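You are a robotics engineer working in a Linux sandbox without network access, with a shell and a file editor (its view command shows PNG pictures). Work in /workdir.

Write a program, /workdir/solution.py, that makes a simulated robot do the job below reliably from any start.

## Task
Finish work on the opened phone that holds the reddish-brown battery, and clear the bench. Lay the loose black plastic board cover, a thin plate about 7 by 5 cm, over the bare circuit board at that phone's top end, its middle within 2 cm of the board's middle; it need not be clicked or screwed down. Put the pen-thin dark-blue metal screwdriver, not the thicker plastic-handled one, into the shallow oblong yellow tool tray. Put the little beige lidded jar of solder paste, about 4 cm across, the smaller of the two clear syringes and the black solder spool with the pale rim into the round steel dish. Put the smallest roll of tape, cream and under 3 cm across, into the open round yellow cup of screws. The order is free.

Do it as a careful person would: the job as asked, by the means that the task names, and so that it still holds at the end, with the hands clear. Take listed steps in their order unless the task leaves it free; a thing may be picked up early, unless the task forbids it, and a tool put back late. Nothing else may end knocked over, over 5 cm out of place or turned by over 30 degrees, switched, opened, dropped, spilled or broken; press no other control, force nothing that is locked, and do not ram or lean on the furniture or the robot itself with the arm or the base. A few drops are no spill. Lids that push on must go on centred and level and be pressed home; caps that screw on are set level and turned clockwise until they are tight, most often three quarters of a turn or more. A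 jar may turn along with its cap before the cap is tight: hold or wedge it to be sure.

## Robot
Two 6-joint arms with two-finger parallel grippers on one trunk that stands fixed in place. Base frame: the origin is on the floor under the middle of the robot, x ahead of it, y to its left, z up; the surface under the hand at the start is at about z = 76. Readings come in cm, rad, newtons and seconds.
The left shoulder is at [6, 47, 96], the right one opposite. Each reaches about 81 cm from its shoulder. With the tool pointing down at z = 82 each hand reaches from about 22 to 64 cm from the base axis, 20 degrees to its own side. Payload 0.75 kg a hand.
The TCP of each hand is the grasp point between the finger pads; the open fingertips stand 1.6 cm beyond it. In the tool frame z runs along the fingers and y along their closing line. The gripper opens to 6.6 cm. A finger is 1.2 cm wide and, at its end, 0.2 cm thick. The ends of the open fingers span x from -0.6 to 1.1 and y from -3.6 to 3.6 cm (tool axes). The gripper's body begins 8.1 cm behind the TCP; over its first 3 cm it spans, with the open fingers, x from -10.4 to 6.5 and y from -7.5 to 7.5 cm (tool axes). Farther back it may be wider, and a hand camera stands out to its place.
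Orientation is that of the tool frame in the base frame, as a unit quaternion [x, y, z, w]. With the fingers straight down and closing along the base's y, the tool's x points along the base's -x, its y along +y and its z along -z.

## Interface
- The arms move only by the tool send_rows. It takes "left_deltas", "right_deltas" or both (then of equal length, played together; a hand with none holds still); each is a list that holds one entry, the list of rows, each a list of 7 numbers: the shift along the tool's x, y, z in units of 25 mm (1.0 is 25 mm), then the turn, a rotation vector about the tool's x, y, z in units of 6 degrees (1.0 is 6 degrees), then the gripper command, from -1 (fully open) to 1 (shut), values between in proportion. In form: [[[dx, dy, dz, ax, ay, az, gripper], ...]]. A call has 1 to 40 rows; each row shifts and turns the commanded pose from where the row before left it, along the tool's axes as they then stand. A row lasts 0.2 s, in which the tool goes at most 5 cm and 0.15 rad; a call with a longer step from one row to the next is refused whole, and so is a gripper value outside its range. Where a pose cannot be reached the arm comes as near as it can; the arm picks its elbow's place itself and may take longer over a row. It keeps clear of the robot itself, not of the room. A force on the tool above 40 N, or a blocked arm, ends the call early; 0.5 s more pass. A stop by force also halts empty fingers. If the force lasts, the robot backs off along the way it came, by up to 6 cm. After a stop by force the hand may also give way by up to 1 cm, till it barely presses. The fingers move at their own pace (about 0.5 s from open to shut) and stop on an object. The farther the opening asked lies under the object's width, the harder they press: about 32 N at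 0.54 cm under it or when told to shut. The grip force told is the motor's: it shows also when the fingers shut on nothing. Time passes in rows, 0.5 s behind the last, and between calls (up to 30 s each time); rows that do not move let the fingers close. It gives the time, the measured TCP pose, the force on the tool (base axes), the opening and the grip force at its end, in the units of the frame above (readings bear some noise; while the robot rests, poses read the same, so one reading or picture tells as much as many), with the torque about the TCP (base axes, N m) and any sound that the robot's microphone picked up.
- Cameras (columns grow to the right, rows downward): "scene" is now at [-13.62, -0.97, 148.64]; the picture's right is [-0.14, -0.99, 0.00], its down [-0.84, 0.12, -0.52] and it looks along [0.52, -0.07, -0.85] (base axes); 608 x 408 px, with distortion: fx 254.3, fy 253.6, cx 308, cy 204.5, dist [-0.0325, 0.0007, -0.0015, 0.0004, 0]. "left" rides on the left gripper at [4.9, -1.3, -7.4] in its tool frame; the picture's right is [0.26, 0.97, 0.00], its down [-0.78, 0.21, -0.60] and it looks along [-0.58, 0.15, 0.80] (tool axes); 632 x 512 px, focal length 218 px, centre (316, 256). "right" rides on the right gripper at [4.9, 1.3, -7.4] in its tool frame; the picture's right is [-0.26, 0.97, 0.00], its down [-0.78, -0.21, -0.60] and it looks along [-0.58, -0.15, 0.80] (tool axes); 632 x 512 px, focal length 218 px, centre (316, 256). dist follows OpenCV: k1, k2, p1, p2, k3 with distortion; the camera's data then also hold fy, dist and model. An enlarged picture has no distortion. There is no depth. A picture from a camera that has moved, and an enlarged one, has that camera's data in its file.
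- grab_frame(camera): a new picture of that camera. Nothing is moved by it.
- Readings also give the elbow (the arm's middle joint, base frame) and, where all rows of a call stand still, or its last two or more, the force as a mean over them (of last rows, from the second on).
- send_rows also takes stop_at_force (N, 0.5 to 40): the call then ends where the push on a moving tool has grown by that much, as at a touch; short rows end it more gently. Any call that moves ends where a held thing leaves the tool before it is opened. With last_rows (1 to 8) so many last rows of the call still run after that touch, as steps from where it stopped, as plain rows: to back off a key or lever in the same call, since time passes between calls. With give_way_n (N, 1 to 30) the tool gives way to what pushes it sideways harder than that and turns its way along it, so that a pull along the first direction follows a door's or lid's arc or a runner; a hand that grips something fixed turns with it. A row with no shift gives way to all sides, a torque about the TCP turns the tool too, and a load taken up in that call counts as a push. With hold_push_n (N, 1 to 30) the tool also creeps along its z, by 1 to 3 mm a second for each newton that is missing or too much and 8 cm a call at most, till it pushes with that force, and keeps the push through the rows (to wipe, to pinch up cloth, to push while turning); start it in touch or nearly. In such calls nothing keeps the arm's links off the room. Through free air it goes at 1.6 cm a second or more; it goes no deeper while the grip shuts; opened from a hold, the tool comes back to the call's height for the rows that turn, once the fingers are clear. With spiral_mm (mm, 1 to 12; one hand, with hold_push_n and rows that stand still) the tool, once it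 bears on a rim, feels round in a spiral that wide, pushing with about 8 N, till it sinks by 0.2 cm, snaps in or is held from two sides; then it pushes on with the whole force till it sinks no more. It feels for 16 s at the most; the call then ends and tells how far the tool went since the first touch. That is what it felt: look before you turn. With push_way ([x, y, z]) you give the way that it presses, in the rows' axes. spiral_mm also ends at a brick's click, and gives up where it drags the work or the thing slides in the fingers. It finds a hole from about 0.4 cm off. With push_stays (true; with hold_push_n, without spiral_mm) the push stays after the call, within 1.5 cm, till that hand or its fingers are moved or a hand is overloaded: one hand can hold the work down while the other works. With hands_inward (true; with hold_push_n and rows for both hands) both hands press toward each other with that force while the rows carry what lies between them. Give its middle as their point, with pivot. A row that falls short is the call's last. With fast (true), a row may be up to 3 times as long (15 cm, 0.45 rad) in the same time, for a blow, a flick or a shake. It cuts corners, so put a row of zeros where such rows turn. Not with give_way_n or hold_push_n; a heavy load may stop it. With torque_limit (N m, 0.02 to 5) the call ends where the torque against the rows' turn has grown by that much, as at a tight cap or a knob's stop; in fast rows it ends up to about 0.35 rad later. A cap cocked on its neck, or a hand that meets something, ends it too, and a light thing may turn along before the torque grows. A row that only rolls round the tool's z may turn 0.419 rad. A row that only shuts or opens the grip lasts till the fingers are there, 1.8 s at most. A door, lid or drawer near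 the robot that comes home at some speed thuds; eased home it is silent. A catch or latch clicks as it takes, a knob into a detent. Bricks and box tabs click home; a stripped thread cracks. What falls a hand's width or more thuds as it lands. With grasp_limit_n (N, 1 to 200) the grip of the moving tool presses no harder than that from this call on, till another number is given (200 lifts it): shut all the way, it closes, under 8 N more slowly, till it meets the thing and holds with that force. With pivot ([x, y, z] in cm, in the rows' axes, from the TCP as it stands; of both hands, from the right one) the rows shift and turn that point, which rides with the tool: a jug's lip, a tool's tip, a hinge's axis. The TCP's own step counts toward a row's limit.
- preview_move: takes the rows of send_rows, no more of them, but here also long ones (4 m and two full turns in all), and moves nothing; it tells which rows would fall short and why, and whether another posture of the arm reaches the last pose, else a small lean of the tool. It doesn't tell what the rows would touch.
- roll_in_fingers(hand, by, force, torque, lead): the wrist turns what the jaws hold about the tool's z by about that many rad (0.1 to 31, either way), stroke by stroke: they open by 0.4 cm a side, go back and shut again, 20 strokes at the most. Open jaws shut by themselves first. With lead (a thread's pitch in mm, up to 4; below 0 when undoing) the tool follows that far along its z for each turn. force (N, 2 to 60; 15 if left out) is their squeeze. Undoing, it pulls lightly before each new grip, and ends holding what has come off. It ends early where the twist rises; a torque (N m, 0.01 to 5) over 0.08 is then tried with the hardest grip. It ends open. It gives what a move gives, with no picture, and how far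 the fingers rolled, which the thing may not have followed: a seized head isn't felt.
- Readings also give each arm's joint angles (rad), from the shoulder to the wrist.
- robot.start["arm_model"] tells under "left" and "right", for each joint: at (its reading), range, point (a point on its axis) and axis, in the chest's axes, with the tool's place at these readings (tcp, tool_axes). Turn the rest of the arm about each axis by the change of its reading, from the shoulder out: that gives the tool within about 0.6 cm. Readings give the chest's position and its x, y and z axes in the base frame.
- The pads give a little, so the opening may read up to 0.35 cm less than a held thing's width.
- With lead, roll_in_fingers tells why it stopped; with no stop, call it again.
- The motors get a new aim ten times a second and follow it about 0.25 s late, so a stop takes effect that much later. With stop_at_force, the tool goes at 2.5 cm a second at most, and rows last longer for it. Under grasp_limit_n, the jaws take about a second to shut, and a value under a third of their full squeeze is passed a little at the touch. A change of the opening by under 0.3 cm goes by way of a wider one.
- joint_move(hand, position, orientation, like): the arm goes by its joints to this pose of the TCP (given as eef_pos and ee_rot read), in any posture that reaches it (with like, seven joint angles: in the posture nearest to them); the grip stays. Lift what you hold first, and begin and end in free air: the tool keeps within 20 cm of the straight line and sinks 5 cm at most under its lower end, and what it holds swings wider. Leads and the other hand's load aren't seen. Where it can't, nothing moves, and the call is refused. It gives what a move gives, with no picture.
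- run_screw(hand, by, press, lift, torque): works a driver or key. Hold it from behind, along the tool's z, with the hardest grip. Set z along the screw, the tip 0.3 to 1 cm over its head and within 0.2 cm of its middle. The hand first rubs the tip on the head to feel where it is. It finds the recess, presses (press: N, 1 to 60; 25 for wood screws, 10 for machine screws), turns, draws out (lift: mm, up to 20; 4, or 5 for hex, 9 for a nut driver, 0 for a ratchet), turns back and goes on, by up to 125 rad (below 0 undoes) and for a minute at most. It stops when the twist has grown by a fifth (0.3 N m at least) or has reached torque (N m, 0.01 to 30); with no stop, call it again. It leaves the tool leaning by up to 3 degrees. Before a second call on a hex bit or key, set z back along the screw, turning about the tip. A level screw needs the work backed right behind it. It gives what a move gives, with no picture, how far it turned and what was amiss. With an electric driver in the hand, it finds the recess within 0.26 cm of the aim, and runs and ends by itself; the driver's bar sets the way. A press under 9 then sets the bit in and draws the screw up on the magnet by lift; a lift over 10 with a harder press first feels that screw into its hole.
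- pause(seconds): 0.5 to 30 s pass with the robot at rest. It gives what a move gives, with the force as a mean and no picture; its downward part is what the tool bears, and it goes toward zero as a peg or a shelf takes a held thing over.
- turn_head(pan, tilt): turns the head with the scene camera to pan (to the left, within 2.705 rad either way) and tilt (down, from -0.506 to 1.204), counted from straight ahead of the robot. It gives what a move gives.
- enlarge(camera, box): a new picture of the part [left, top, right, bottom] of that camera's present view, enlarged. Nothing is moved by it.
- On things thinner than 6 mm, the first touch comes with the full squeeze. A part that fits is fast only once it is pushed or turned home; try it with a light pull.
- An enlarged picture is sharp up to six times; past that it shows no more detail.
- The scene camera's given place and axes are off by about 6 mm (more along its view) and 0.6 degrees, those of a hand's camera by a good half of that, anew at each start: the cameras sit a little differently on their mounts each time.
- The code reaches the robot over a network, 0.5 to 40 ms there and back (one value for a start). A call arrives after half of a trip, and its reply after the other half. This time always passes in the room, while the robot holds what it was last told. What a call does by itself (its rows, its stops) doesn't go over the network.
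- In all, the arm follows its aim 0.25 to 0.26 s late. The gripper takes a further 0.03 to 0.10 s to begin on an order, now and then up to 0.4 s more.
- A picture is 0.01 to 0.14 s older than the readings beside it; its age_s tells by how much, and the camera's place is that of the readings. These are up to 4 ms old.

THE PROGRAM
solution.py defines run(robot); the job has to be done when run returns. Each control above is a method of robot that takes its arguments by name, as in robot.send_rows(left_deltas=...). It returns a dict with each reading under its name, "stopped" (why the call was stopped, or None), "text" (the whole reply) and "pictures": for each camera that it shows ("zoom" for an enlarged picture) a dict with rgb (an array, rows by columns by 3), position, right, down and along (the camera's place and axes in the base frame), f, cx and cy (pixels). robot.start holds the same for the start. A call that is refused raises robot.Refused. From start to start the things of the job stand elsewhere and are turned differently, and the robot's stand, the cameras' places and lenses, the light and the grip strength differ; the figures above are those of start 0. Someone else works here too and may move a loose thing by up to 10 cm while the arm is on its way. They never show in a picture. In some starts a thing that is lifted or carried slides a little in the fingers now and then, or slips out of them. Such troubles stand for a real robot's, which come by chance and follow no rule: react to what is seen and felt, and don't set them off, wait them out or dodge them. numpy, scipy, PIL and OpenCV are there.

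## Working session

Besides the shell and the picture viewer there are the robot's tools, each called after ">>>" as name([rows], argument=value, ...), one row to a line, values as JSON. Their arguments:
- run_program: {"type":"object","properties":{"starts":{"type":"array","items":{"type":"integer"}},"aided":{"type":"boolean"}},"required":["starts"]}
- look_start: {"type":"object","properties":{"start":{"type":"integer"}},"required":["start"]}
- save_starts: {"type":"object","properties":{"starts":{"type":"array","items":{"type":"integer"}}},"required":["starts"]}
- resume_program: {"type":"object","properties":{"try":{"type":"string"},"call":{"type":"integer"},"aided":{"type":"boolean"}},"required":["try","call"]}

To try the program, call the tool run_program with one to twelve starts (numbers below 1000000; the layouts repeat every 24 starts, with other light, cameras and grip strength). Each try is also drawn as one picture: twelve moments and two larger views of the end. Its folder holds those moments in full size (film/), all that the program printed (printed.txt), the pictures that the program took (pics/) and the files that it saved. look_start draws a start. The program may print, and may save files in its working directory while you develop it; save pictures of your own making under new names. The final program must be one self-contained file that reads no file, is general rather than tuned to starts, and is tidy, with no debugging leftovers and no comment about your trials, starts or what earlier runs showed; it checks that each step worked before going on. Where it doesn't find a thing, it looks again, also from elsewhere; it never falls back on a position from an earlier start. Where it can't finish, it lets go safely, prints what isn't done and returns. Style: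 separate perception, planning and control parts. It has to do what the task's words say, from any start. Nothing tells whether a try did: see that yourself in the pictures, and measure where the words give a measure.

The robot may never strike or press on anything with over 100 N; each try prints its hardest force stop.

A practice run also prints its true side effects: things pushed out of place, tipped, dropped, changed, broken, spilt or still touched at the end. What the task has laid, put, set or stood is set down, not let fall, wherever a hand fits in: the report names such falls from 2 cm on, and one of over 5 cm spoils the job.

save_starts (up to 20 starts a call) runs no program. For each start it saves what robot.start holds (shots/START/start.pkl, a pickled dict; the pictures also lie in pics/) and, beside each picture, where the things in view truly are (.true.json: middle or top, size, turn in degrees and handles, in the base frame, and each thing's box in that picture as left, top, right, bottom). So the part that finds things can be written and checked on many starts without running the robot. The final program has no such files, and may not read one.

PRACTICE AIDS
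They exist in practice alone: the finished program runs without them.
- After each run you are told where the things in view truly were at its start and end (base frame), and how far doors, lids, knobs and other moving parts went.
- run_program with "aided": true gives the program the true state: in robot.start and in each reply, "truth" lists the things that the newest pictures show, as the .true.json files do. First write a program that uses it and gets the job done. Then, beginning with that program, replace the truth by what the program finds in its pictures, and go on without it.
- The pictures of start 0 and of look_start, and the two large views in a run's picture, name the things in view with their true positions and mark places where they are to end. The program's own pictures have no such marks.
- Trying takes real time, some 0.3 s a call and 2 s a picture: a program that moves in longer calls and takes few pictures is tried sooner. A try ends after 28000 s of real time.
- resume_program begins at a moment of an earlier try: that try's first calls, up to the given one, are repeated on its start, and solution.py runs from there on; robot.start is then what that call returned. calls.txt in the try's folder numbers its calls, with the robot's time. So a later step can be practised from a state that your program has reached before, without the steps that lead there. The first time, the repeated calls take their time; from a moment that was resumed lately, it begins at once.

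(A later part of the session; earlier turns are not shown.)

>>> run_program(starts=[2,8,11,13,23,27,31,35])

```text
start 2: the program ran to its end; ended at 22 s after 52 calls; force stops 0; side effects: none; picture: runs/010_start2/film.png
truly, at the start (base frame, cm): board cover middle [30.0, 4.0, 76.1], turned -90.0 degrees; opened phone middle [38.8, 10.8, 76.4], turned -125.0 degrees; solder paste jar middle [26.5, 12.0, 77.4], turned -90.0 degrees; steel dish middle [27.8, -5.7, 77.8], turned 94.0 degrees; precision screwdriver middle [40.2, 0.4, 76.5], turned 68.0 degrees; tool tray middle [41.8, -8.6, 76.7], turned -90.0 degrees; small syringe middle [50.8, 0.3, 77.5], turned -88.0 degrees; solder spool middle [54.6, 0.9, 77.5], turned -90.0 degrees; small tape roll middle [36.4, 0.3, 76.5], turned -89.0 degrees; screw cup middle [41.2, 23.7, 77.7], turned -90.0 degrees; earbud middle [37.0, 29.8, 104.9], turned -92.0 degrees; neckband pod middle [33.1, 31.0, 102.9], turned 138.0 degrees; earbud wire middle [36.9, 30.0, 110.2]; neckband pod middle [36.8, 30.0, 117.2], turned -180.0 degrees; charging cable middle [40.8, 34.0, 104.4]; neckband earphones middle [34.2, 30.7, 118.6]
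truly, at the end (base frame, cm): board cover middle [30.0, 4.0, 76.1], turned -90.0 degrees; opened phone middle [38.8, 10.8, 76.4], turned -125.0 degrees; solder paste jar middle [26.5, 12.0, 77.4], turned -90.0 degrees; steel dish middle [27.8, -5.7, 77.8], turned 94.0 degrees; precision screwdriver middle [40.2, 0.4, 76.5], turned 68.0 degrees; tool tray middle [41.8, -8.6, 76.7], turned -90.0 degrees; small syringe middle [50.8, 0.3, 77.5], turned -88.0 degrees; solder spool middle [54.6, 0.9, 77.5], turned -90.0 degrees; small tape roll middle [36.4, 0.3, 76.5], turned -89.0 degrees; screw cup middle [41.2, 23.7, 77.7], turned -90.0 degrees; neckband pod middle [33.1, 31.0, 102.9], turned 138.0 degrees; earbud middle [37.0, 29.8, 104.9], turned -92.0 degrees; earbud wire middle [36.9, 30.0, 110.2]; neckband earphones middle [34.2, 30.7, 118.6]; lid middle [26.5, 12.0, 78.5], turned -90.0 degrees; iron cord middle [26.2, -21.4, 75.6]
truly, parts that move: heat dial turns from -110 (shut) to 110 (open) degrees: -110 at the start, -110 to -110 on the way, -110 at the end

start 8: the program ran to its end; ended at 21 s after 52 calls; force stops 0; side effects: none; picture: runs/010_start8/film.png
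truly, at the start (base frame, cm): board cover middle [30.0, -1.0, 76.1], turned -90.0 degrees; opened phone middle [38.8, 5.8, 76.4], turned -125.0 degrees; solder paste jar middle [26.5, 7.0, 77.4], turned -90.0 degrees; steel dish middle [28.3, -11.0, 77.8], turned 97.0 degrees; precision screwdriver middle [40.2, -4.6, 76.5], turned 68.0 degrees; tool tray middle [41.8, -13.6, 76.7], turned -90.0 degrees; small syringe middle [50.8, -4.7, 77.5], turned -88.0 degrees; solder spool middle [54.6, -4.1, 77.5], turned -90.0 degrees; small tape roll middle [36.4, -4.7, 76.5], turned -89.0 degrees; screw cup middle [41.2, 18.7, 77.7], turned -90.0 degrees; earbud middle [37.0, 24.8, 104.9], turned -92.0 degrees; neckband pod middle [33.1, 26.0, 102.9], turned 138.0 degrees; charging cable middle [40.8, 29.0, 104.4]; lid middle [26.5, 7.0, 78.5], turned -90.0 degrees; 5000 mAh phone battery middle [37.5, 6.7, 76.7], turned -125.0 degrees; charging cable middle [47.1, 27.2, 107.0]
truly, at the end (base frame, cm): board cover middle [30.0, -1.0, 76.1], turned -90.0 degrees; opened phone middle [38.8, 5.8, 76.4], turned -125.0 degrees; solder paste jar middle [26.5, 7.0, 77.4], turned -90.0 degrees; steel dish middle [28.3, -11.0, 77.8], turned 97.0 degrees; precision screwdriver middle [40.2, -4.6, 76.5], turned 68.0 degrees; tool tray middle [41.8, -13.6, 76.7], turned -90.0 degrees; small syringe middle [50.8, -4.7, 77.5], turned -88.0 degrees; solder spool middle [54.6, -4.1, 77.5], turned -90.0 degrees; small tape roll middle [36.4, -4.7, 76.5], turned -89.0 degrees; screw cup middle [41.2, 18.7, 77.7], turned -90.0 degrees; neckband pod middle [33.1, 26.0, 102.9], turned 138.0 degrees; earbud middle [37.0, 24.8, 104.9], turned -92.0 degrees; neckband earphones middle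 [34.2, 25.7, 118.6]; iron cord middle [26.2, -26.4, 75.6]; charging cable middle [40.8, 29.0, 104.4]; lid middle [26.5, 7.0, 78.5], turned -90.0 degrees
truly, parts that move: tweezer leg turns from 0 (shut) to 2 (open) degrees: -0 at the start, -0 to -0 on the way, -0 at the end

start 11: the program ran to its end; ended at 22 s after 52 calls; force stops 0; side effects: none; picture: runs/010_start11/film.png
truly, at the start (base frame, cm): board cover middle [30.0, 4.0, 76.1], turned -90.0 degrees; opened phone middle [38.8, 10.8, 76.4], turned -125.0 degrees; solder paste jar middle [26.5, 12.0, 77.4], turned -90.0 degrees; steel dish middle [28.8, -7.4, 77.8], turned 179.0 degrees; precision screwdriver middle [40.2, 0.4, 76.5], turned 68.0 degrees; tool tray middle [41.8, -8.6, 76.7], turned -90.0 degrees; small syringe middle [50.8, 0.3, 77.5], turned -88.0 degrees; solder spool middle [54.6, 0.9, 77.5], turned -90.0 degrees; small tape roll middle [36.4, 0.3, 76.5], turned -89.0 degrees; screw cup middle [41.2, 23.7, 77.7], turned -90.0 degrees; neckband pod middle [33.1, 31.0, 102.9], turned 138.0 degrees; earbud middle [37.0, 29.8, 104.9], turned -92.0 degrees; lid middle [39.2, -15.7, 80.5], turned 75.0 degrees; open charger box middle [45.0, -24.0, 83.1], turned -98.0 degrees; flux tub middle [39.2, -15.7, 79.4], turned 75.0 degrees; keypad phone middle [42.4, -26.3, 81.6], turned -60.0 degrees
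truly, at the end (base frame, cm): board cover middle [30.0, 4.0, 76.1], turned -90.0 degrees; opened phone middle [38.8, 10.8, 76.4], turned -125.0 degrees; solder paste jar middle [26.5, 12.0, 77.4], turned -90.0 degrees; steel dish middle [28.8, -7.4, 77.8], turned 179.0 degrees; precision screwdriver middle [40.2, 0.4, 76.5], turned 68.0 degrees; tool tray middle [41.8, -8.6, 76.7], turned -90.0 degrees; small syringe middle [50.8, 0.3, 77.5], turned -88.0 degrees; solder spool middle [54.6, 0.9, 77.5], turned -90.0 degrees; small tape roll middle [36.4, 0.3, 76.5], turned -89.0 degrees; screw cup middle [41.2, 23.7, 77.7], turned -90.0 degrees; neckband pod middle [33.1, 31.0, 102.9], turned 138.0 degrees; earbud middle [37.0, 29.8, 104.9], turned -92.0 degrees; neckband earphones middle [34.2, 30.7, 118.6]; iron cord middle [26.2, -21.4, 75.6]; soldering iron middle [31.2, -38.4, 78.6], turned -110.0 degrees; lid middle [26.5, 12.0, 78.5], turned -90.0 degrees
truly, parts that move: station power switch turns from 12 (shut) to -12 (open) degrees: 12 at the start, 12 to 12 on the way, 12 at the end; heat dial turns from -110 (shut) to 110 (open) degrees: -110 at the start, -110 to -110 on the way, -110 at the end

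start 13: the program ran to its end; ended at 22 s after 52 calls; force stops 0; side effects: none; picture: runs/010_start13/film.png
truly, at the start (base frame, cm): board cover middle [30.0, 4.0, 76.1], turned -90.0 degrees; opened phone middle [38.8, 10.8, 76.4], turned -125.0 degrees; solder paste jar middle [26.5, 12.0, 77.4], turned -90.0 degrees; steel dish middle [27.3, -8.4, 77.8], turned 174.0 degrees; precision screwdriver middle [40.2, 0.4, 76.5], turned 68.0 degrees; tool tray middle [41.8, -8.6, 76.7], turned -90.0 degrees; solder spool middle [54.6, 0.9, 77.5], turned -90.0 degrees; small tape roll middle [36.4, 0.4, 76.5], turned -89.0 degrees; screw cup middle [41.2, 23.7, 77.7], turned -90.0 degrees; earbud middle [37.0, 29.8, 104.9], turned -92.0 degrees; neckband pod middle [33.1, 31.1, 102.9], turned 138.0 degrees; neckband pod middle [36.8, 30.0, 117.2], turned -180.0 degrees; neckband earphones middle [34.2, 30.7, 118.6]; charging cable middle [40.8, 34.0, 104.4]; charging cable middle [47.0, 31.3, 109.8]; charging cable middle [47.1, 32.2, 107.0]
truly, at the end (base frame, cm): board cover middle [30.0, 4.0, 76.1], turned -90.0 degrees; opened phone middle [38.8, 10.8, 76.4], turned -125.0 degrees; solder paste jar middle [26.5, 12.0, 77.4], turned -90.0 degrees; steel dish middle [27.3, -8.4, 77.8], turned 174.0 degrees; precision screwdriver middle [40.2, 0.4, 76.5], turned 68.0 degrees; tool tray middle [41.8, -8.6, 76.7], turned -90.0 degrees; small syringe middle [50.8, 0.3, 77.5], turned -88.0 degrees; solder spool middle [54.6, 0.9, 77.5], turned -90.0 degrees; small tape roll middle [36.4, 0.4, 76.5], turned -89.0 degrees; screw cup middle [41.2, 23.7, 77.7], turned -90.0 degrees; neckband pod middle [33.1, 31.1, 102.9], turned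 138.0 degrees; neckband earphones middle [34.2, 30.7, 118.6]; lid middle [26.5, 12.0, 78.5], turned -90.0 degrees; iron cord middle [26.2, -21.3, 75.6]; charging cable middle [40.8, 34.0, 104.4]; soldering iron middle [31.2, -38.4, 78.6], turned -110.0 degrees
truly, parts that move: heat dial turns from -110 (shut) to 110 (open) degrees: -110 at the start, -110 to -110 on the way, -110 at the end

start 23: the program ran to its end; ended at 23 s after 52 calls; force stops 0; side effects: none; picture: runs/010_start23/film.png
truly, at the start (base frame, cm): board cover middle [30.0, -1.0, 76.1], turned -90.0 degrees; opened phone middle [38.8, 5.8, 76.4], turned -125.0 degrees; solder paste jar middle [26.5, 7.0, 77.4], turned -90.0 degrees; steel dish middle [27.8, -13.5, 77.8], turned 8.0 degrees; precision screwdriver middle [40.2, -4.6, 76.5], turned 68.0 degrees; tool tray middle [41.8, -13.6, 76.7], turned -90.0 degrees; small syringe middle [50.8, -4.7, 77.5], turned -88.0 degrees; solder spool middle [54.6, -4.1, 77.5], turned -90.0 degrees; small tape roll middle [36.4, -4.7, 76.5], turned -89.0 degrees; screw cup middle [41.2, 18.7, 77.7], turned -90.0 degrees; earbud middle [37.0, 24.8, 104.9], turned -92.0 degrees; neckband pod middle [33.1, 26.0, 102.9], turned 138.0 degrees; earbud wire middle [36.9, 25.0, 110.2]; charging cable middle [40.8, 29.0, 104.4]; neckband earphones middle [34.2, 25.7, 118.6]; charging cable middle [47.0, 26.3, 109.8]
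truly, at the end (base frame, cm): board cover middle [30.0, -1.0, 76.1], turned -90.0 degrees; opened phone middle [38.8, 5.8, 76.4], turned -125.0 degrees; steel dish middle [27.8, -13.5, 77.8], turned 8.0 degrees; precision screwdriver middle [40.2, -4.6, 76.5], turned 68.0 degrees; tool tray middle [41.8, -13.6, 76.7], turned -90.0 degrees; small syringe middle [50.8, -4.7, 77.5], turned -88.0 degrees; solder spool middle [54.6, -4.1, 77.5], turned -90.0 degrees; small tape roll middle [36.4, -4.7, 76.5], turned -89.0 degrees; screw cup middle [41.2, 18.7, 77.7], turned -90.0 degrees; neckband pod middle [33.1, 26.0, 102.9], turned 138.0 degrees; earbud wire middle [36.9, 25.0, 110.2]; neckband earphones middle [34.2, 25.7, 118.6]; iron cord middle [26.2, -26.4, 75.6]; charging cable middle [40.8, 29.0, 104.4]; lid middle [26.5, 7.0, 78.5], turned -90.0 degrees; phone plug middle [31.2, 24.6, 76.3], turned 2.0 degrees
truly, parts that move: heat dial turns from -110 (shut) to 110 (open) degrees: -110 at the start, -110 to -110 on the way, -110 at the end

start 27: the program ran to its end; ended at 22 s after 52 calls; force stops 0; side effects: none; picture: runs/010_start27/film.png
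truly, at the start (base frame, cm): board cover middle [30.0, -6.0, 76.1], turned -90.0 degrees; opened phone middle [38.8, 0.8, 76.4], turned -125.0 degrees; solder paste jar middle [26.5, 2.0, 77.4], turned -90.0 degrees; steel dish middle [27.2, -15.4, 77.8], turned 0.0 degrees; precision screwdriver middle [40.2, -9.6, 76.5], turned 68.0 degrees; tool tray middle [41.8, -18.6, 76.7], turned -90.0 degrees; small syringe middle [50.8, -9.7, 77.5], turned -88.0 degrees; solder spool middle [54.6, -9.1, 77.5], turned -90.0 degrees; small tape roll middle [36.4, -9.6, 76.5], turned -89.0 degrees; screw cup middle [41.2, 13.7, 77.7], turned -90.0 degrees; neckband pod middle [33.1, 21.1, 102.9], turned 138.0 degrees; earbud middle [37.0, 19.8, 104.9], turned -92.0 degrees; charging cable middle [40.8, 24.0, 104.4]; neckband pod middle [36.8, 20.0, 117.2], turned -180.0 degrees; neckband earphones middle [34.2, 20.7, 118.6]; lid middle [26.5, 2.0, 78.5], turned -90.0 degrees
truly, at the end (base frame, cm): board cover middle [30.0, -6.0, 76.1], turned -90.0 degrees; opened phone middle [38.8, 0.8, 76.4], turned -125.0 degrees; steel dish middle [27.2, -15.4, 77.8], turned 0.0 degrees; precision screwdriver middle [40.2, -9.6, 76.5], turned 68.0 degrees; tool tray middle [41.8, -18.6, 76.7], turned -90.0 degrees; small syringe middle [50.8, -9.7, 77.5], turned -88.0 degrees; solder spool middle [54.6, -9.1, 77.5], turned -90.0 degrees; small tape roll middle [36.4, -9.6, 76.5], turned -89.0 degrees; screw cup middle [41.2, 13.7, 77.7], turned -90.0 degrees; neckband pod middle [33.1, 21.1, 102.9], turned 138.0 degrees; earbud middle [37.0, 19.8, 104.9], turned -92.0 degrees; iron cord middle [26.2, -31.3, 75.6]; charging cable middle [40.8, 24.0, 104.4]; phone plug middle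 [31.2, 19.6, 76.3], turned 2.0 degrees; tweezer leg middle [32.5, 27.4, 76.4], turned to -0.0 degrees (shut 0.0, open 2.0); flat tweezers middle [32.2, 27.4, 76.1], turned 88.0 degrees
truly, parts that move: station power switch turns from 12 (shut) to -12 (open) degrees: 12 at the start, 12 to 12 on the way, 12 at the end; heat dial turns from -110 (shut) to 110 (open) degrees: -110 at the start, -110 to -110 on the way, -110 at the end; tweezer leg turns from 0 (shut) to 2 (open) degrees: -0 at the start, -0 to -0 on the way, -0 at the end

start 31: the program ran to its end; ended at 22 s after 52 calls; force stops 0; side effects: none; picture: runs/010_start31/film.png
truly, at the start (base frame, cm): board cover middle [30.0, -1.0, 76.1], turned -90.0 degrees; opened phone middle [38.8, 5.8, 76.4], turned -125.0 degrees; solder paste jar middle [26.5, 7.0, 77.4], turned -90.0 degrees; steel dish middle [27.2, -12.6, 77.8], turned -90.0 degrees; precision screwdriver middle [40.2, -4.6, 76.5], turned 68.0 degrees; tool tray middle [41.8, -13.6, 76.7], turned -90.0 degrees; small syringe middle [50.8, -4.7, 77.5], turned -88.0 degrees; solder spool middle [54.6, -4.1, 77.5], turned -90.0 degrees; small tape roll middle [36.4, -4.6, 76.5], turned -89.0 degrees; screw cup middle [41.2, 18.7, 77.7], turned -90.0 degrees; neckband pod middle [33.1, 26.1, 102.9], turned 138.0 degrees; earbud middle [37.0, 24.8, 104.9], turned -92.0 degrees; charging cable middle [40.8, 29.0, 104.4]; phone plug middle [45.5, 26.3, 91.8], turned 116.0 degrees; neckband earphones middle [34.2, 25.7, 118.6]; charging cable middle [47.1, 27.2, 107.0]
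truly, at the end (base frame, cm): board cover middle [30.0, -1.0, 76.1], turned -90.0 degrees; opened phone middle [38.8, 5.8, 76.4], turned -125.0 degrees; steel dish middle [27.2, -12.6, 77.8], turned -90.0 degrees; precision screwdriver middle [40.2, -4.6, 76.5], turned 68.0 degrees; tool tray middle [41.8, -13.6, 76.7], turned -90.0 degrees; small syringe middle [50.8, -4.7, 77.5], turned -88.0 degrees; solder spool middle [54.6, -4.1, 77.5], turned -90.0 degrees; small tape roll middle [36.4, -4.6, 76.5], turned -89.0 degrees; screw cup middle [41.2, 18.7, 77.7], turned -90.0 degrees; neckband pod middle [33.1, 26.1, 102.9], turned 138.0 degrees; earbud middle [37.0, 24.8, 104.9], turned -92.0 degrees; iron cord middle [26.2, -26.3, 75.6]; charging cable middle [40.8, 29.0, 104.4]; lid middle [26.5, 7.0, 78.5], turned -90.0 degrees; phone plug middle [31.2, 24.6, 76.3], turned 2.0 degrees; soldering iron middle [31.2, -43.4, 78.6], turned -110.0 degrees

start 35: the program ran to its end; ended at 22 s after 52 calls; force stops 0; side effects: none; picture: runs/010_start35/film.png
truly, at the start (base frame, cm): board cover middle [30.0, 4.0, 76.1], turned -90.0 degrees; opened phone middle [38.8, 10.8, 76.4], turned -125.0 degrees; solder paste jar middle [26.5, 12.0, 77.4], turned -90.0 degrees; steel dish middle [28.8, -7.4, 77.8], turned 179.0 degrees; precision screwdriver middle [40.2, 0.4, 76.5], turned 68.0 degrees; tool tray middle [41.8, -8.6, 76.7], turned -90.0 degrees; small syringe middle [50.8, 0.3, 77.5], turned -88.0 degrees; solder spool middle [54.6, 0.9, 77.5], turned -90.0 degrees; small tape roll middle [36.4, 0.4, 76.5], turned -89.0 degrees; screw cup middle [41.2, 23.7, 77.7], turned -90.0 degrees; earbud wire middle [36.9,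 30.0, 110.2]; earbud middle [37.0, 29.8, 104.9], turned -92.0 degrees; neckband pod middle [33.1, 31.1, 102.9], turned 138.0 degrees; neckband pod middle [36.8, 30.0, 117.2], turned -180.0 degrees; neckband earphones middle [34.2, 30.7, 118.6]; lid middle [39.2, -15.7, 80.5], turned 75.0 degrees
truly, at the end (base frame, cm): board cover middle [30.0, 4.0, 76.1], turned -90.0 degrees; opened phone middle [38.8, 10.8, 76.4], turned -125.0 degrees; solder paste jar middle [26.5, 12.0, 77.4], turned -90.0 degrees; steel dish middle [28.8, -7.4, 77.8], turned 179.0 degrees; precision screwdriver middle [40.2, 0.4, 76.5], turned 68.0 degrees; tool tray middle [41.8, -8.6, 76.7], turned -90.0 degrees; small syringe middle [50.8, 0.3, 77.5], turned -88.0 degrees; solder spool middle [54.6, 0.9, 77.5], turned -90.0 degrees; small tape roll middle [36.4, 0.4, 76.5], turned -89.0 degrees; screw cup middle [41.2, 23.7, 77.7], turned -90.0 degrees; neckband pod middle [33.1, 31.1, 102.9], turned 138.0 degrees; earbud middle [37.0, 29.8, 104.9], turned -92.0 degrees; neckband earphones middle [34.2, 30.7, 118.6]; earbud wire middle [36.9, 30.0, 110.2]; iron cord middle [26.2, -21.3, 75.6]; lid middle [26.5, 12.0, 78.5], turned -90.0 degrees
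truly, parts that move: heat dial turns from -110 (shut) to 110 (open) degrees: -110 at the start, -110 to -110 on the way, -110 at the end
```

```bash
cd /workdir && ls && cat build.py && wc -l src/*.py && cat src/a_head.py src/b_views.py
```

```text
__pycache__
build.py
core.py
dev.py
fr.py
pics
reg0.py
runs
shots
solution.py
src
start0
t1.py
t2.py
t3.py
t4.py
t5.py
t6.py
t7.py
t8.py
truth.py
v
import glob,sys
src=''.join(open(f).read() for f in sorted(glob.glob('/workdir/src/[a-y]_*.py')))
open('/workdir/core.py','w').write(src)
   87 src/a_head.py
  251 src/b_views.py
   45 src/c_edges.py
   70 src/d_hand.py
  453 total
"""Finish the opened phone and clear the repair bench with a two-armed robot.

The file has four parts:
  perception  head-camera stereo, finding things, fixing the hand's true pose by its camera
  planning    arm kinematics, clearance, choice of hand, grasp, place and way
  control     friction-compensated arm moves, guarded descents and the grippers
  job         the six pick-and-place steps, each checked and repeated where it failed

Lengths are in cm, angles in rad, poses are 4 x 4 matrices in the base frame.
"""
from dataclasses import dataclass, field, replace

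import cv2
import numpy as np
from scipy import ndimage, optimize
from scipy.spatial import cKDTree
from scipy.spatial.transform import Rotation

BENCH_Z = 76.0
UP = np.array([0.0, 0.0, 1.0])
HANDS = ("left", "right")


class Trouble(Exception):
    """A step did not work out; it may be tried again."""


# ======================================================================================
# Geometry
# ======================================================================================

def turn(vector):
    """Rotation matrix of a rotation vector."""
    return cv2.Rodrigues(np.asarray(vector, float))[0]


def turn_vector(rotation):
    return Rotation.from_matrix(rotation).as_rotvec()


def pose_of(position, rotation=None):
    pose = np.eye(4)
    pose[:3, 3] = position
    if rotation is not None:
        pose[:3, :3] = rotation
    return pose


def inverse(pose):
    rotation = pose[:3, :3].T
    return pose_of(-rotation @ pose[:3, 3], rotation)


def carry(pose, points):
    """Points of a frame, given in the frame that its pose is given in."""
    return np.asarray(points, float) @ pose[:3, :3].T + pose[:3, 3]


def shifted(pose, shift):
    return pose_of(pose[:3, 3] + shift, pose[:3, :3])


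def nudged(pose, step):
    """The pose shifted by step[:3] and turned by step[3:], along its own axes."""
    return pose @ pose_of(step[:3], turn(step[3:]))


def pose_gap(start, end):
    """Distance and angle between two poses."""
    return (np.linalg.norm(end[:3, 3] - start[:3, 3]),
            np.linalg.norm(turn_vector(start[:3, :3].T @ end[:3, :3])))


def between(start, end, part):
    twist = turn_vector(start[:3, :3].T @ end[:3, :3])
    return pose_of(start[:3, 3] + part * (end[:3, 3] - start[:3, 3]),
                   start[:3, :3] @ turn(part * twist))


def heading(angle):
    return np.array([np.cos(angle), np.sin(angle), 0.0])


def wrapped(angle, period=2 * np.pi):
    return (angle + period / 2) % period - period / 2


# ======================================================================================
# Perception: pictures, top views and stereo
# ======================================================================================

class Grid:
    """A level raster. Its rows run along the heading `angle`, its columns to the left."""

    def __init__(self, centre, half_size, step, angle=0.0):
        self.step = step
        self.shape = tuple(2 * int(round(half / step)) + 1 for half in half_size)
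        axes = step * np.column_stack([heading(angle + np.pi / 2)[:2], heading(angle)[:2]])
        middle = (np.array(self.shape[::-1]) - 1) / 2
        self.matrix = np.eye(3)
        self.matrix[:2, :2] = axes
        self.matrix[:2, 2] = np.asarray(centre[:2]) - axes @ middle

    def points(self, cells, z=BENCH_Z):
        """Base-frame points of (column, row) cells."""
        flat = np.asarray(cells, float) @ self.matrix[:2, :2].T + self.matrix[:2, 2]
        return np.concatenate([flat, np.broadcast_to(z, flat.shape[:-1])[..., None]], -1)

    def cells(self, points):
        back = np.linalg.inv(self.matrix)
        return np.asarray(points)[..., :2] @ back[:2, :2].T + back[:2, 2]

    def all_points(self, z=BENCH_Z):
        return self.points(np.moveaxis(np.indices(self.shape)[::-1], 0, -1), z)

    def sample(self, layer, points):
        """The layer's values in the cells nearest to the points."""
        cells = np.rint(self.cells(points)).astype(int)
        return layer[np.clip(cells[..., 1], 0, self.shape[0] - 1),
                     np.clip(cells[..., 0], 0, self.shape[1] - 1)]


@dataclass(frozen=True, eq=False)
class View:
    """A picture with its pinhole camera; `free` marks the pixels that show the room."""
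    rgb: np.ndarray
    lens: np.ndarray
    pose: np.ndarray
    free: np.ndarray

    @classmethod
    def of(cls, picture):
        lens = np.array([[picture["f"], 0, picture["cx"] - 0.5],
                         [0, picture["f"], picture["cy"] - 0.5], [0, 0, 1]])
        axes = np.column_stack([picture[name] for name in ("right", "down", "along")])
        pose = pose_of(picture["position"], Rotation.from_matrix(axes).as_matrix())
        rgb = np.ascontiguousarray(picture["rgb"], np.uint8)
        return cls(rgb, lens, pose, np.full(rgb.shape[:2], 255, np.uint8))

    @classmethod
    def mosaic(cls, tiles):
        """One view out of enlargements that were taken from the same place."""
        focal = min(tile.lens[0, 0] for tile in tiles)
        lens = np.diag([focal, focal, 1.0])
        corners = np.vstack([
            np.array([[0, 0, 1], [*tile.free.shape[::-1], 1]]) @ (lens @ np.linalg.inv(tile.lens)).T
            for tile in tiles])[:, :2]
        lens[:2, 2] = -corners.min(0)
        size = tuple(np.ptp(corners, axis=0).astype(int))
        rgb, free = np.zeros((size[1], size[0], 3), np.uint8), np.zeros(size[::-1], np.uint8)
        for tile in tiles:
            warp = (lens @ tile.pose[:3, :3].T @ tiles[0].pose[:3, :3] @ np.linalg.inv(tile.lens))
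            inside = cv2.warpPerspective(tile.free, warp, size)
            inside = cv2.erode(inside, np.ones((5, 5), np.uint8)) == 255
            rgb[inside] = cv2.warpPerspective(tile.rgb, warp, size, flags=cv2.INTER_CUBIC)[inside]
            free[inside] = 255
        return cls(rgb, lens, tiles[0].pose, free)

    @property
    def position(self):
        return self.pose[:3, 3]

    def at(self, pose):
        return replace(self, pose=pose)

    def project(self, points):
        local = carry(inverse(self.pose), points) @ self.lens.T
        return local[..., :2] / np.maximum(local[..., 2:], 1e-3)

    def rays(self, pixels):
        local = (np.asarray(pixels, float) - self.lens[:2, 2]) / self.lens[0, 0]
        return np.concatenate([local, np.ones_like(local[..., :1])], -1) @ self.pose[:3, :3].T

    def hit(self, pixels, z=BENCH_Z):
        """Where the pixels' rays meet the level z."""
        rays = self.rays(pixels)
        return self.position + rays * ((z - self.position[2]) / rays[..., 2])[..., None]

    def slide(self, points, z):
        """The points, moved along their lines of sight to the level z."""
        rays = np.asarray(points) - self.position
        return self.position + rays * ((z - self.position[2]) / rays[..., 2])[..., None]

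    def top_view(self, grid, z=BENCH_Z):
        """The picture laid on the level z, and the cells that it covers."""
        lift = np.vstack([grid.matrix[:2], [0, 0, z]]) - np.outer(self.position, [0, 0, 1])
        warp = self.lens @ self.pose[:3, :3].T @ lift
        rows, columns = grid.shape
        middle = grid.points([columns / 2, rows / 2], z)
        scale = grid.step * self.lens[0, 0] / np.linalg.norm(middle - self.position)
        rgb = cv2.GaussianBlur(self.rgb, (0, 0), 0.35 * scale) if scale > 1.5 else self.rgb
        flags = cv2.INTER_LINEAR | cv2.WARP_INVERSE_MAP
        seen = cv2.warpPerspective(self.free, warp, (columns, rows), flags=flags) == 255
        seen &= warp[2, 0] * np.arange(columns) + warp[2, 1] * np.arange(rows)[:, None] > -warp[2, 2]
        return cv2.warpPerspective(rgb, warp, (columns, rows), flags=flags), seen


def texture(rgb, fine=0.7, coarse=4.0):
    """The picture's detail, freed of its light and shade and evened in contrast."""
    grey = np.log(cv2.cvtColor(rgb, cv2.COLOR_RGB2GRAY).astype(np.float32) + 12)
    detail = cv2.GaussianBlur(grey, (0, 0), fine) - cv2.GaussianBlur(grey, (0, 0), coarse)
    return detail / np.sqrt(cv2.GaussianBlur(detail * detail, (0, 0), coarse) + 0.02 ** 2)


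def peak_of(scores):
    """(column, row) of the highest score, to a fraction of a cell; None on the border."""
    column, row = cv2.minMaxLoc(scores)[3]
    if not (0 < row < scores.shape[0] - 1 and 0 < column < scores.shape[1] - 1):
        return None
    near = scores[row - 1:row + 2, column - 1:column + 2].astype(float)
    slope = np.array([near[1, 2] - near[1, 0], near[2, 1] - near[0, 1]]) / 2
    mixed = (near[2, 2] + near[0, 0] - near[0, 2] - near[2, 0]) / 4
    bend = np.array([[near[1, 0] + near[1, 2] - 2 * near[1, 1], mixed],
                     [mixed, near[0, 1] + near[2, 1] - 2 * near[1, 1]]])
    if np.linalg.eigvalsh(bend)[1] > -1e-6:
        return None
    return np.array([column, row]) - np.clip(np.linalg.solve(bend, slope), -1, 1)


def match_patches(first, second, grid, half, reach, stride, least=0.55):
    """Bench-level points where two views show the same patch of texture."""
    (one, seen_one), (other, seen_other) = first.top_view(grid), second.top_view(grid)
    one, other = texture(one), texture(other)
    window = np.ones((2 * half + 1, 2 * half + 1), np.uint8)
    usable = cv2.erode((seen_one & seen_other).astype(np.uint8), window)
    usable &= cv2.cornerMinEigenVal(one, 2 * half + 1) > 0.004
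    edge = half + reach
    pairs = []
    for row in range(edge, grid.shape[0] - edge, stride):
        for column in range(edge, grid.shape[1] - edge, stride):
            if not usable[row, column]:
                continue
            scores = cv2.matchTemplate(
                other[row - edge:row + edge + 1, column - edge:column + edge + 1],
                one[row - half:row + half + 1, column - half:column + half + 1],
                cv2.TM_CCOEFF_NORMED)
            peak = peak_of(scores) if scores.max() > least else None
            if peak is not None:
                pairs.append([(column, row), peak + (column - reach, row - reach)])
    points = grid.points(np.reshape(pairs, (-1, 2, 2)))
    return points[:, 0], points[:, 1]


def robust_fit(misfit, spread, scales, start=None):
    """Parameters near zero (within `spread`) that make most rows of misfit() small."""
    guess = np.zeros(len(spread)) if start is None else start.copy()
    for scale in scales:
        for _ in range(3):
            errors = misfit(guess)
            slopes = np.stack([(misfit(guess + step) - errors).ravel()
                               for step in np.diag(spread) * 1e-3], 1) * 1e3
            size = np.sum(errors.reshape(len(errors), -1) ** 2, 1) / scale ** 2
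            weights = np.repeat((1 + size) ** -2 / scale ** 2, errors.size // len(errors))
            normal = slopes.T @ (slopes * weights[:, None]) + np.eye(len(spread))
            pull = slopes.T @ (weights * errors.ravel()) + guess / spread
            guess = guess - spread * np.linalg.solve(normal, pull)
    return guess


def pair_misfit(first, second, pixels_first, pixels_second):
    """How far matched rays miss each other on the bench: across and along the baseline."""
    gap = second.hit(pixels_second) - first.hit(pixels_first)
    along = first.position - second.position
    along /= np.linalg.norm(along)
    return gap @ np.cross(UP, along), gap @ along


def calibrate_head(left, right, grid, mount=None):
    """The head camera's error on its mount, and both views with it taken out.

    The two views are from one tilt and two pans. Their rays must meet, and for the bare
    bench they must meet at the bench's level. A known mount error is kept as it is.
    """
    spread = np.array([0.4, 0.4, 0.6, 0.007, 0.007, 0.007, 0.001, 0.001, 0.001])
    known = np.zeros(6) if mount is None else mount
    if mount is not None:
        spread[:6] *= 1e-3

    def corrected(error):
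        slack = np.r_[0, 0, 0, error[6:]]
        return (left.at(nudged(left.pose, known + error[:6])),
                right.at(nudged(right.pose, known + error[:6] + slack)))

    error = np.zeros(9)
    passes = [(0.16, 14, 24, (0.5, 0.2, 0.1, 0.05))] if mount is None else []
    for step, reach, stride, scales in passes + [(grid.step, 5, 16, (0.05, 0.02, 0.012, 0.008))]:
        first, second = corrected(error)
        raster = Grid(grid.points(np.array(grid.shape[::-1]) / 2),
                      np.array(grid.shape) * grid.step / 2, step)
        here, there = match_patches(first, second, raster, 9, reach, stride // (1 + (reach > 5)))
        if len(here) < 60:
            raise Trouble("the head camera's two views of the bench do not match")
        pixels = first.project(here), second.project(there)

        def misfit(trial):
            across, along = pair_misfit(*corrected(trial), *pixels)
            return np.r_[across, np.where(along < 0, 1.0, 1.5) * along]

        error = robust_fit(misfit, spread, scales, error)
    return known + error[:6], corrected(error)


def stereo_heights(left, right, grid, highest):
    """Height over the bench of what each cell of the left top view shows; NaN if unsure.

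    The grid's columns must run along the line from the right camera to the left one.
    """
    base, above = np.linalg.norm(left.position - right.position), left.position[2] - BENCH_Z
    count = 16 * int(np.ceil((base * highest / (above - highest) / grid.step + 4) / 16))
    tops = [view.top_view(grid) for view in (left, right)]
    pictures = [np.pad(np.clip(128 + 45 * texture(rgb, 0.6, 6.0), 0, 255).astype(np.uint8)[:, ::-1],
                       ((0, 0), (count, 8))) for rgb, _ in tops]
    matcher = cv2.StereoSGBM_create(
        minDisparity=-3, numDisparities=count, blockSize=5, P1=400, P2=3200, disp12MaxDiff=1,
        preFilterCap=63, uniquenessRatio=12, speckleWindowSize=120, speckleRange=1,
        mode=cv2.STEREO_SGBM_MODE_HH)
    shift = (matcher.compute(*pictures)[:, count:-8][:, ::-1] / 16).astype(np.float32)
    sure = (shift >= -3) & tops[0][1]
    one, other = (texture(rgb) for rgb, _ in tops)
    rows, columns = np.indices(grid.shape, np.float32)

    def mean(layer):
        return cv2.GaussianBlur(layer, (0, 0), 2.5)

    slope = cv2.Sobel(one, cv2.CV_32F, 1, 0, scale=1 / 8)
    for _ in range(2):
        moved = cv2.remap(other, columns + shift, rows, cv2.INTER_CUBIC)
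        aim = shift * slope * slope + (one - moved) * slope
        better = mean(aim * sure) / (mean(slope * slope * sure) + 1e-6)
        shift = np.where(np.abs(better - shift) < 0.7, better, shift)
    moved = cv2.remap(other, columns + shift, rows, cv2.INTER_CUBIC)
    sure &= cv2.remap(tops[1][1].astype(np.uint8), columns + shift, rows, cv2.INTER_NEAREST) > 0
    sure &= mean(one * moved) > 0.7 * np.sqrt(mean(one * one) * mean(moved * moved))
    sure &= mean(slope * slope) > 0.004
    shift *= grid.step
    return np.where(sure, above * shift / (base + shift), np.nan)
```

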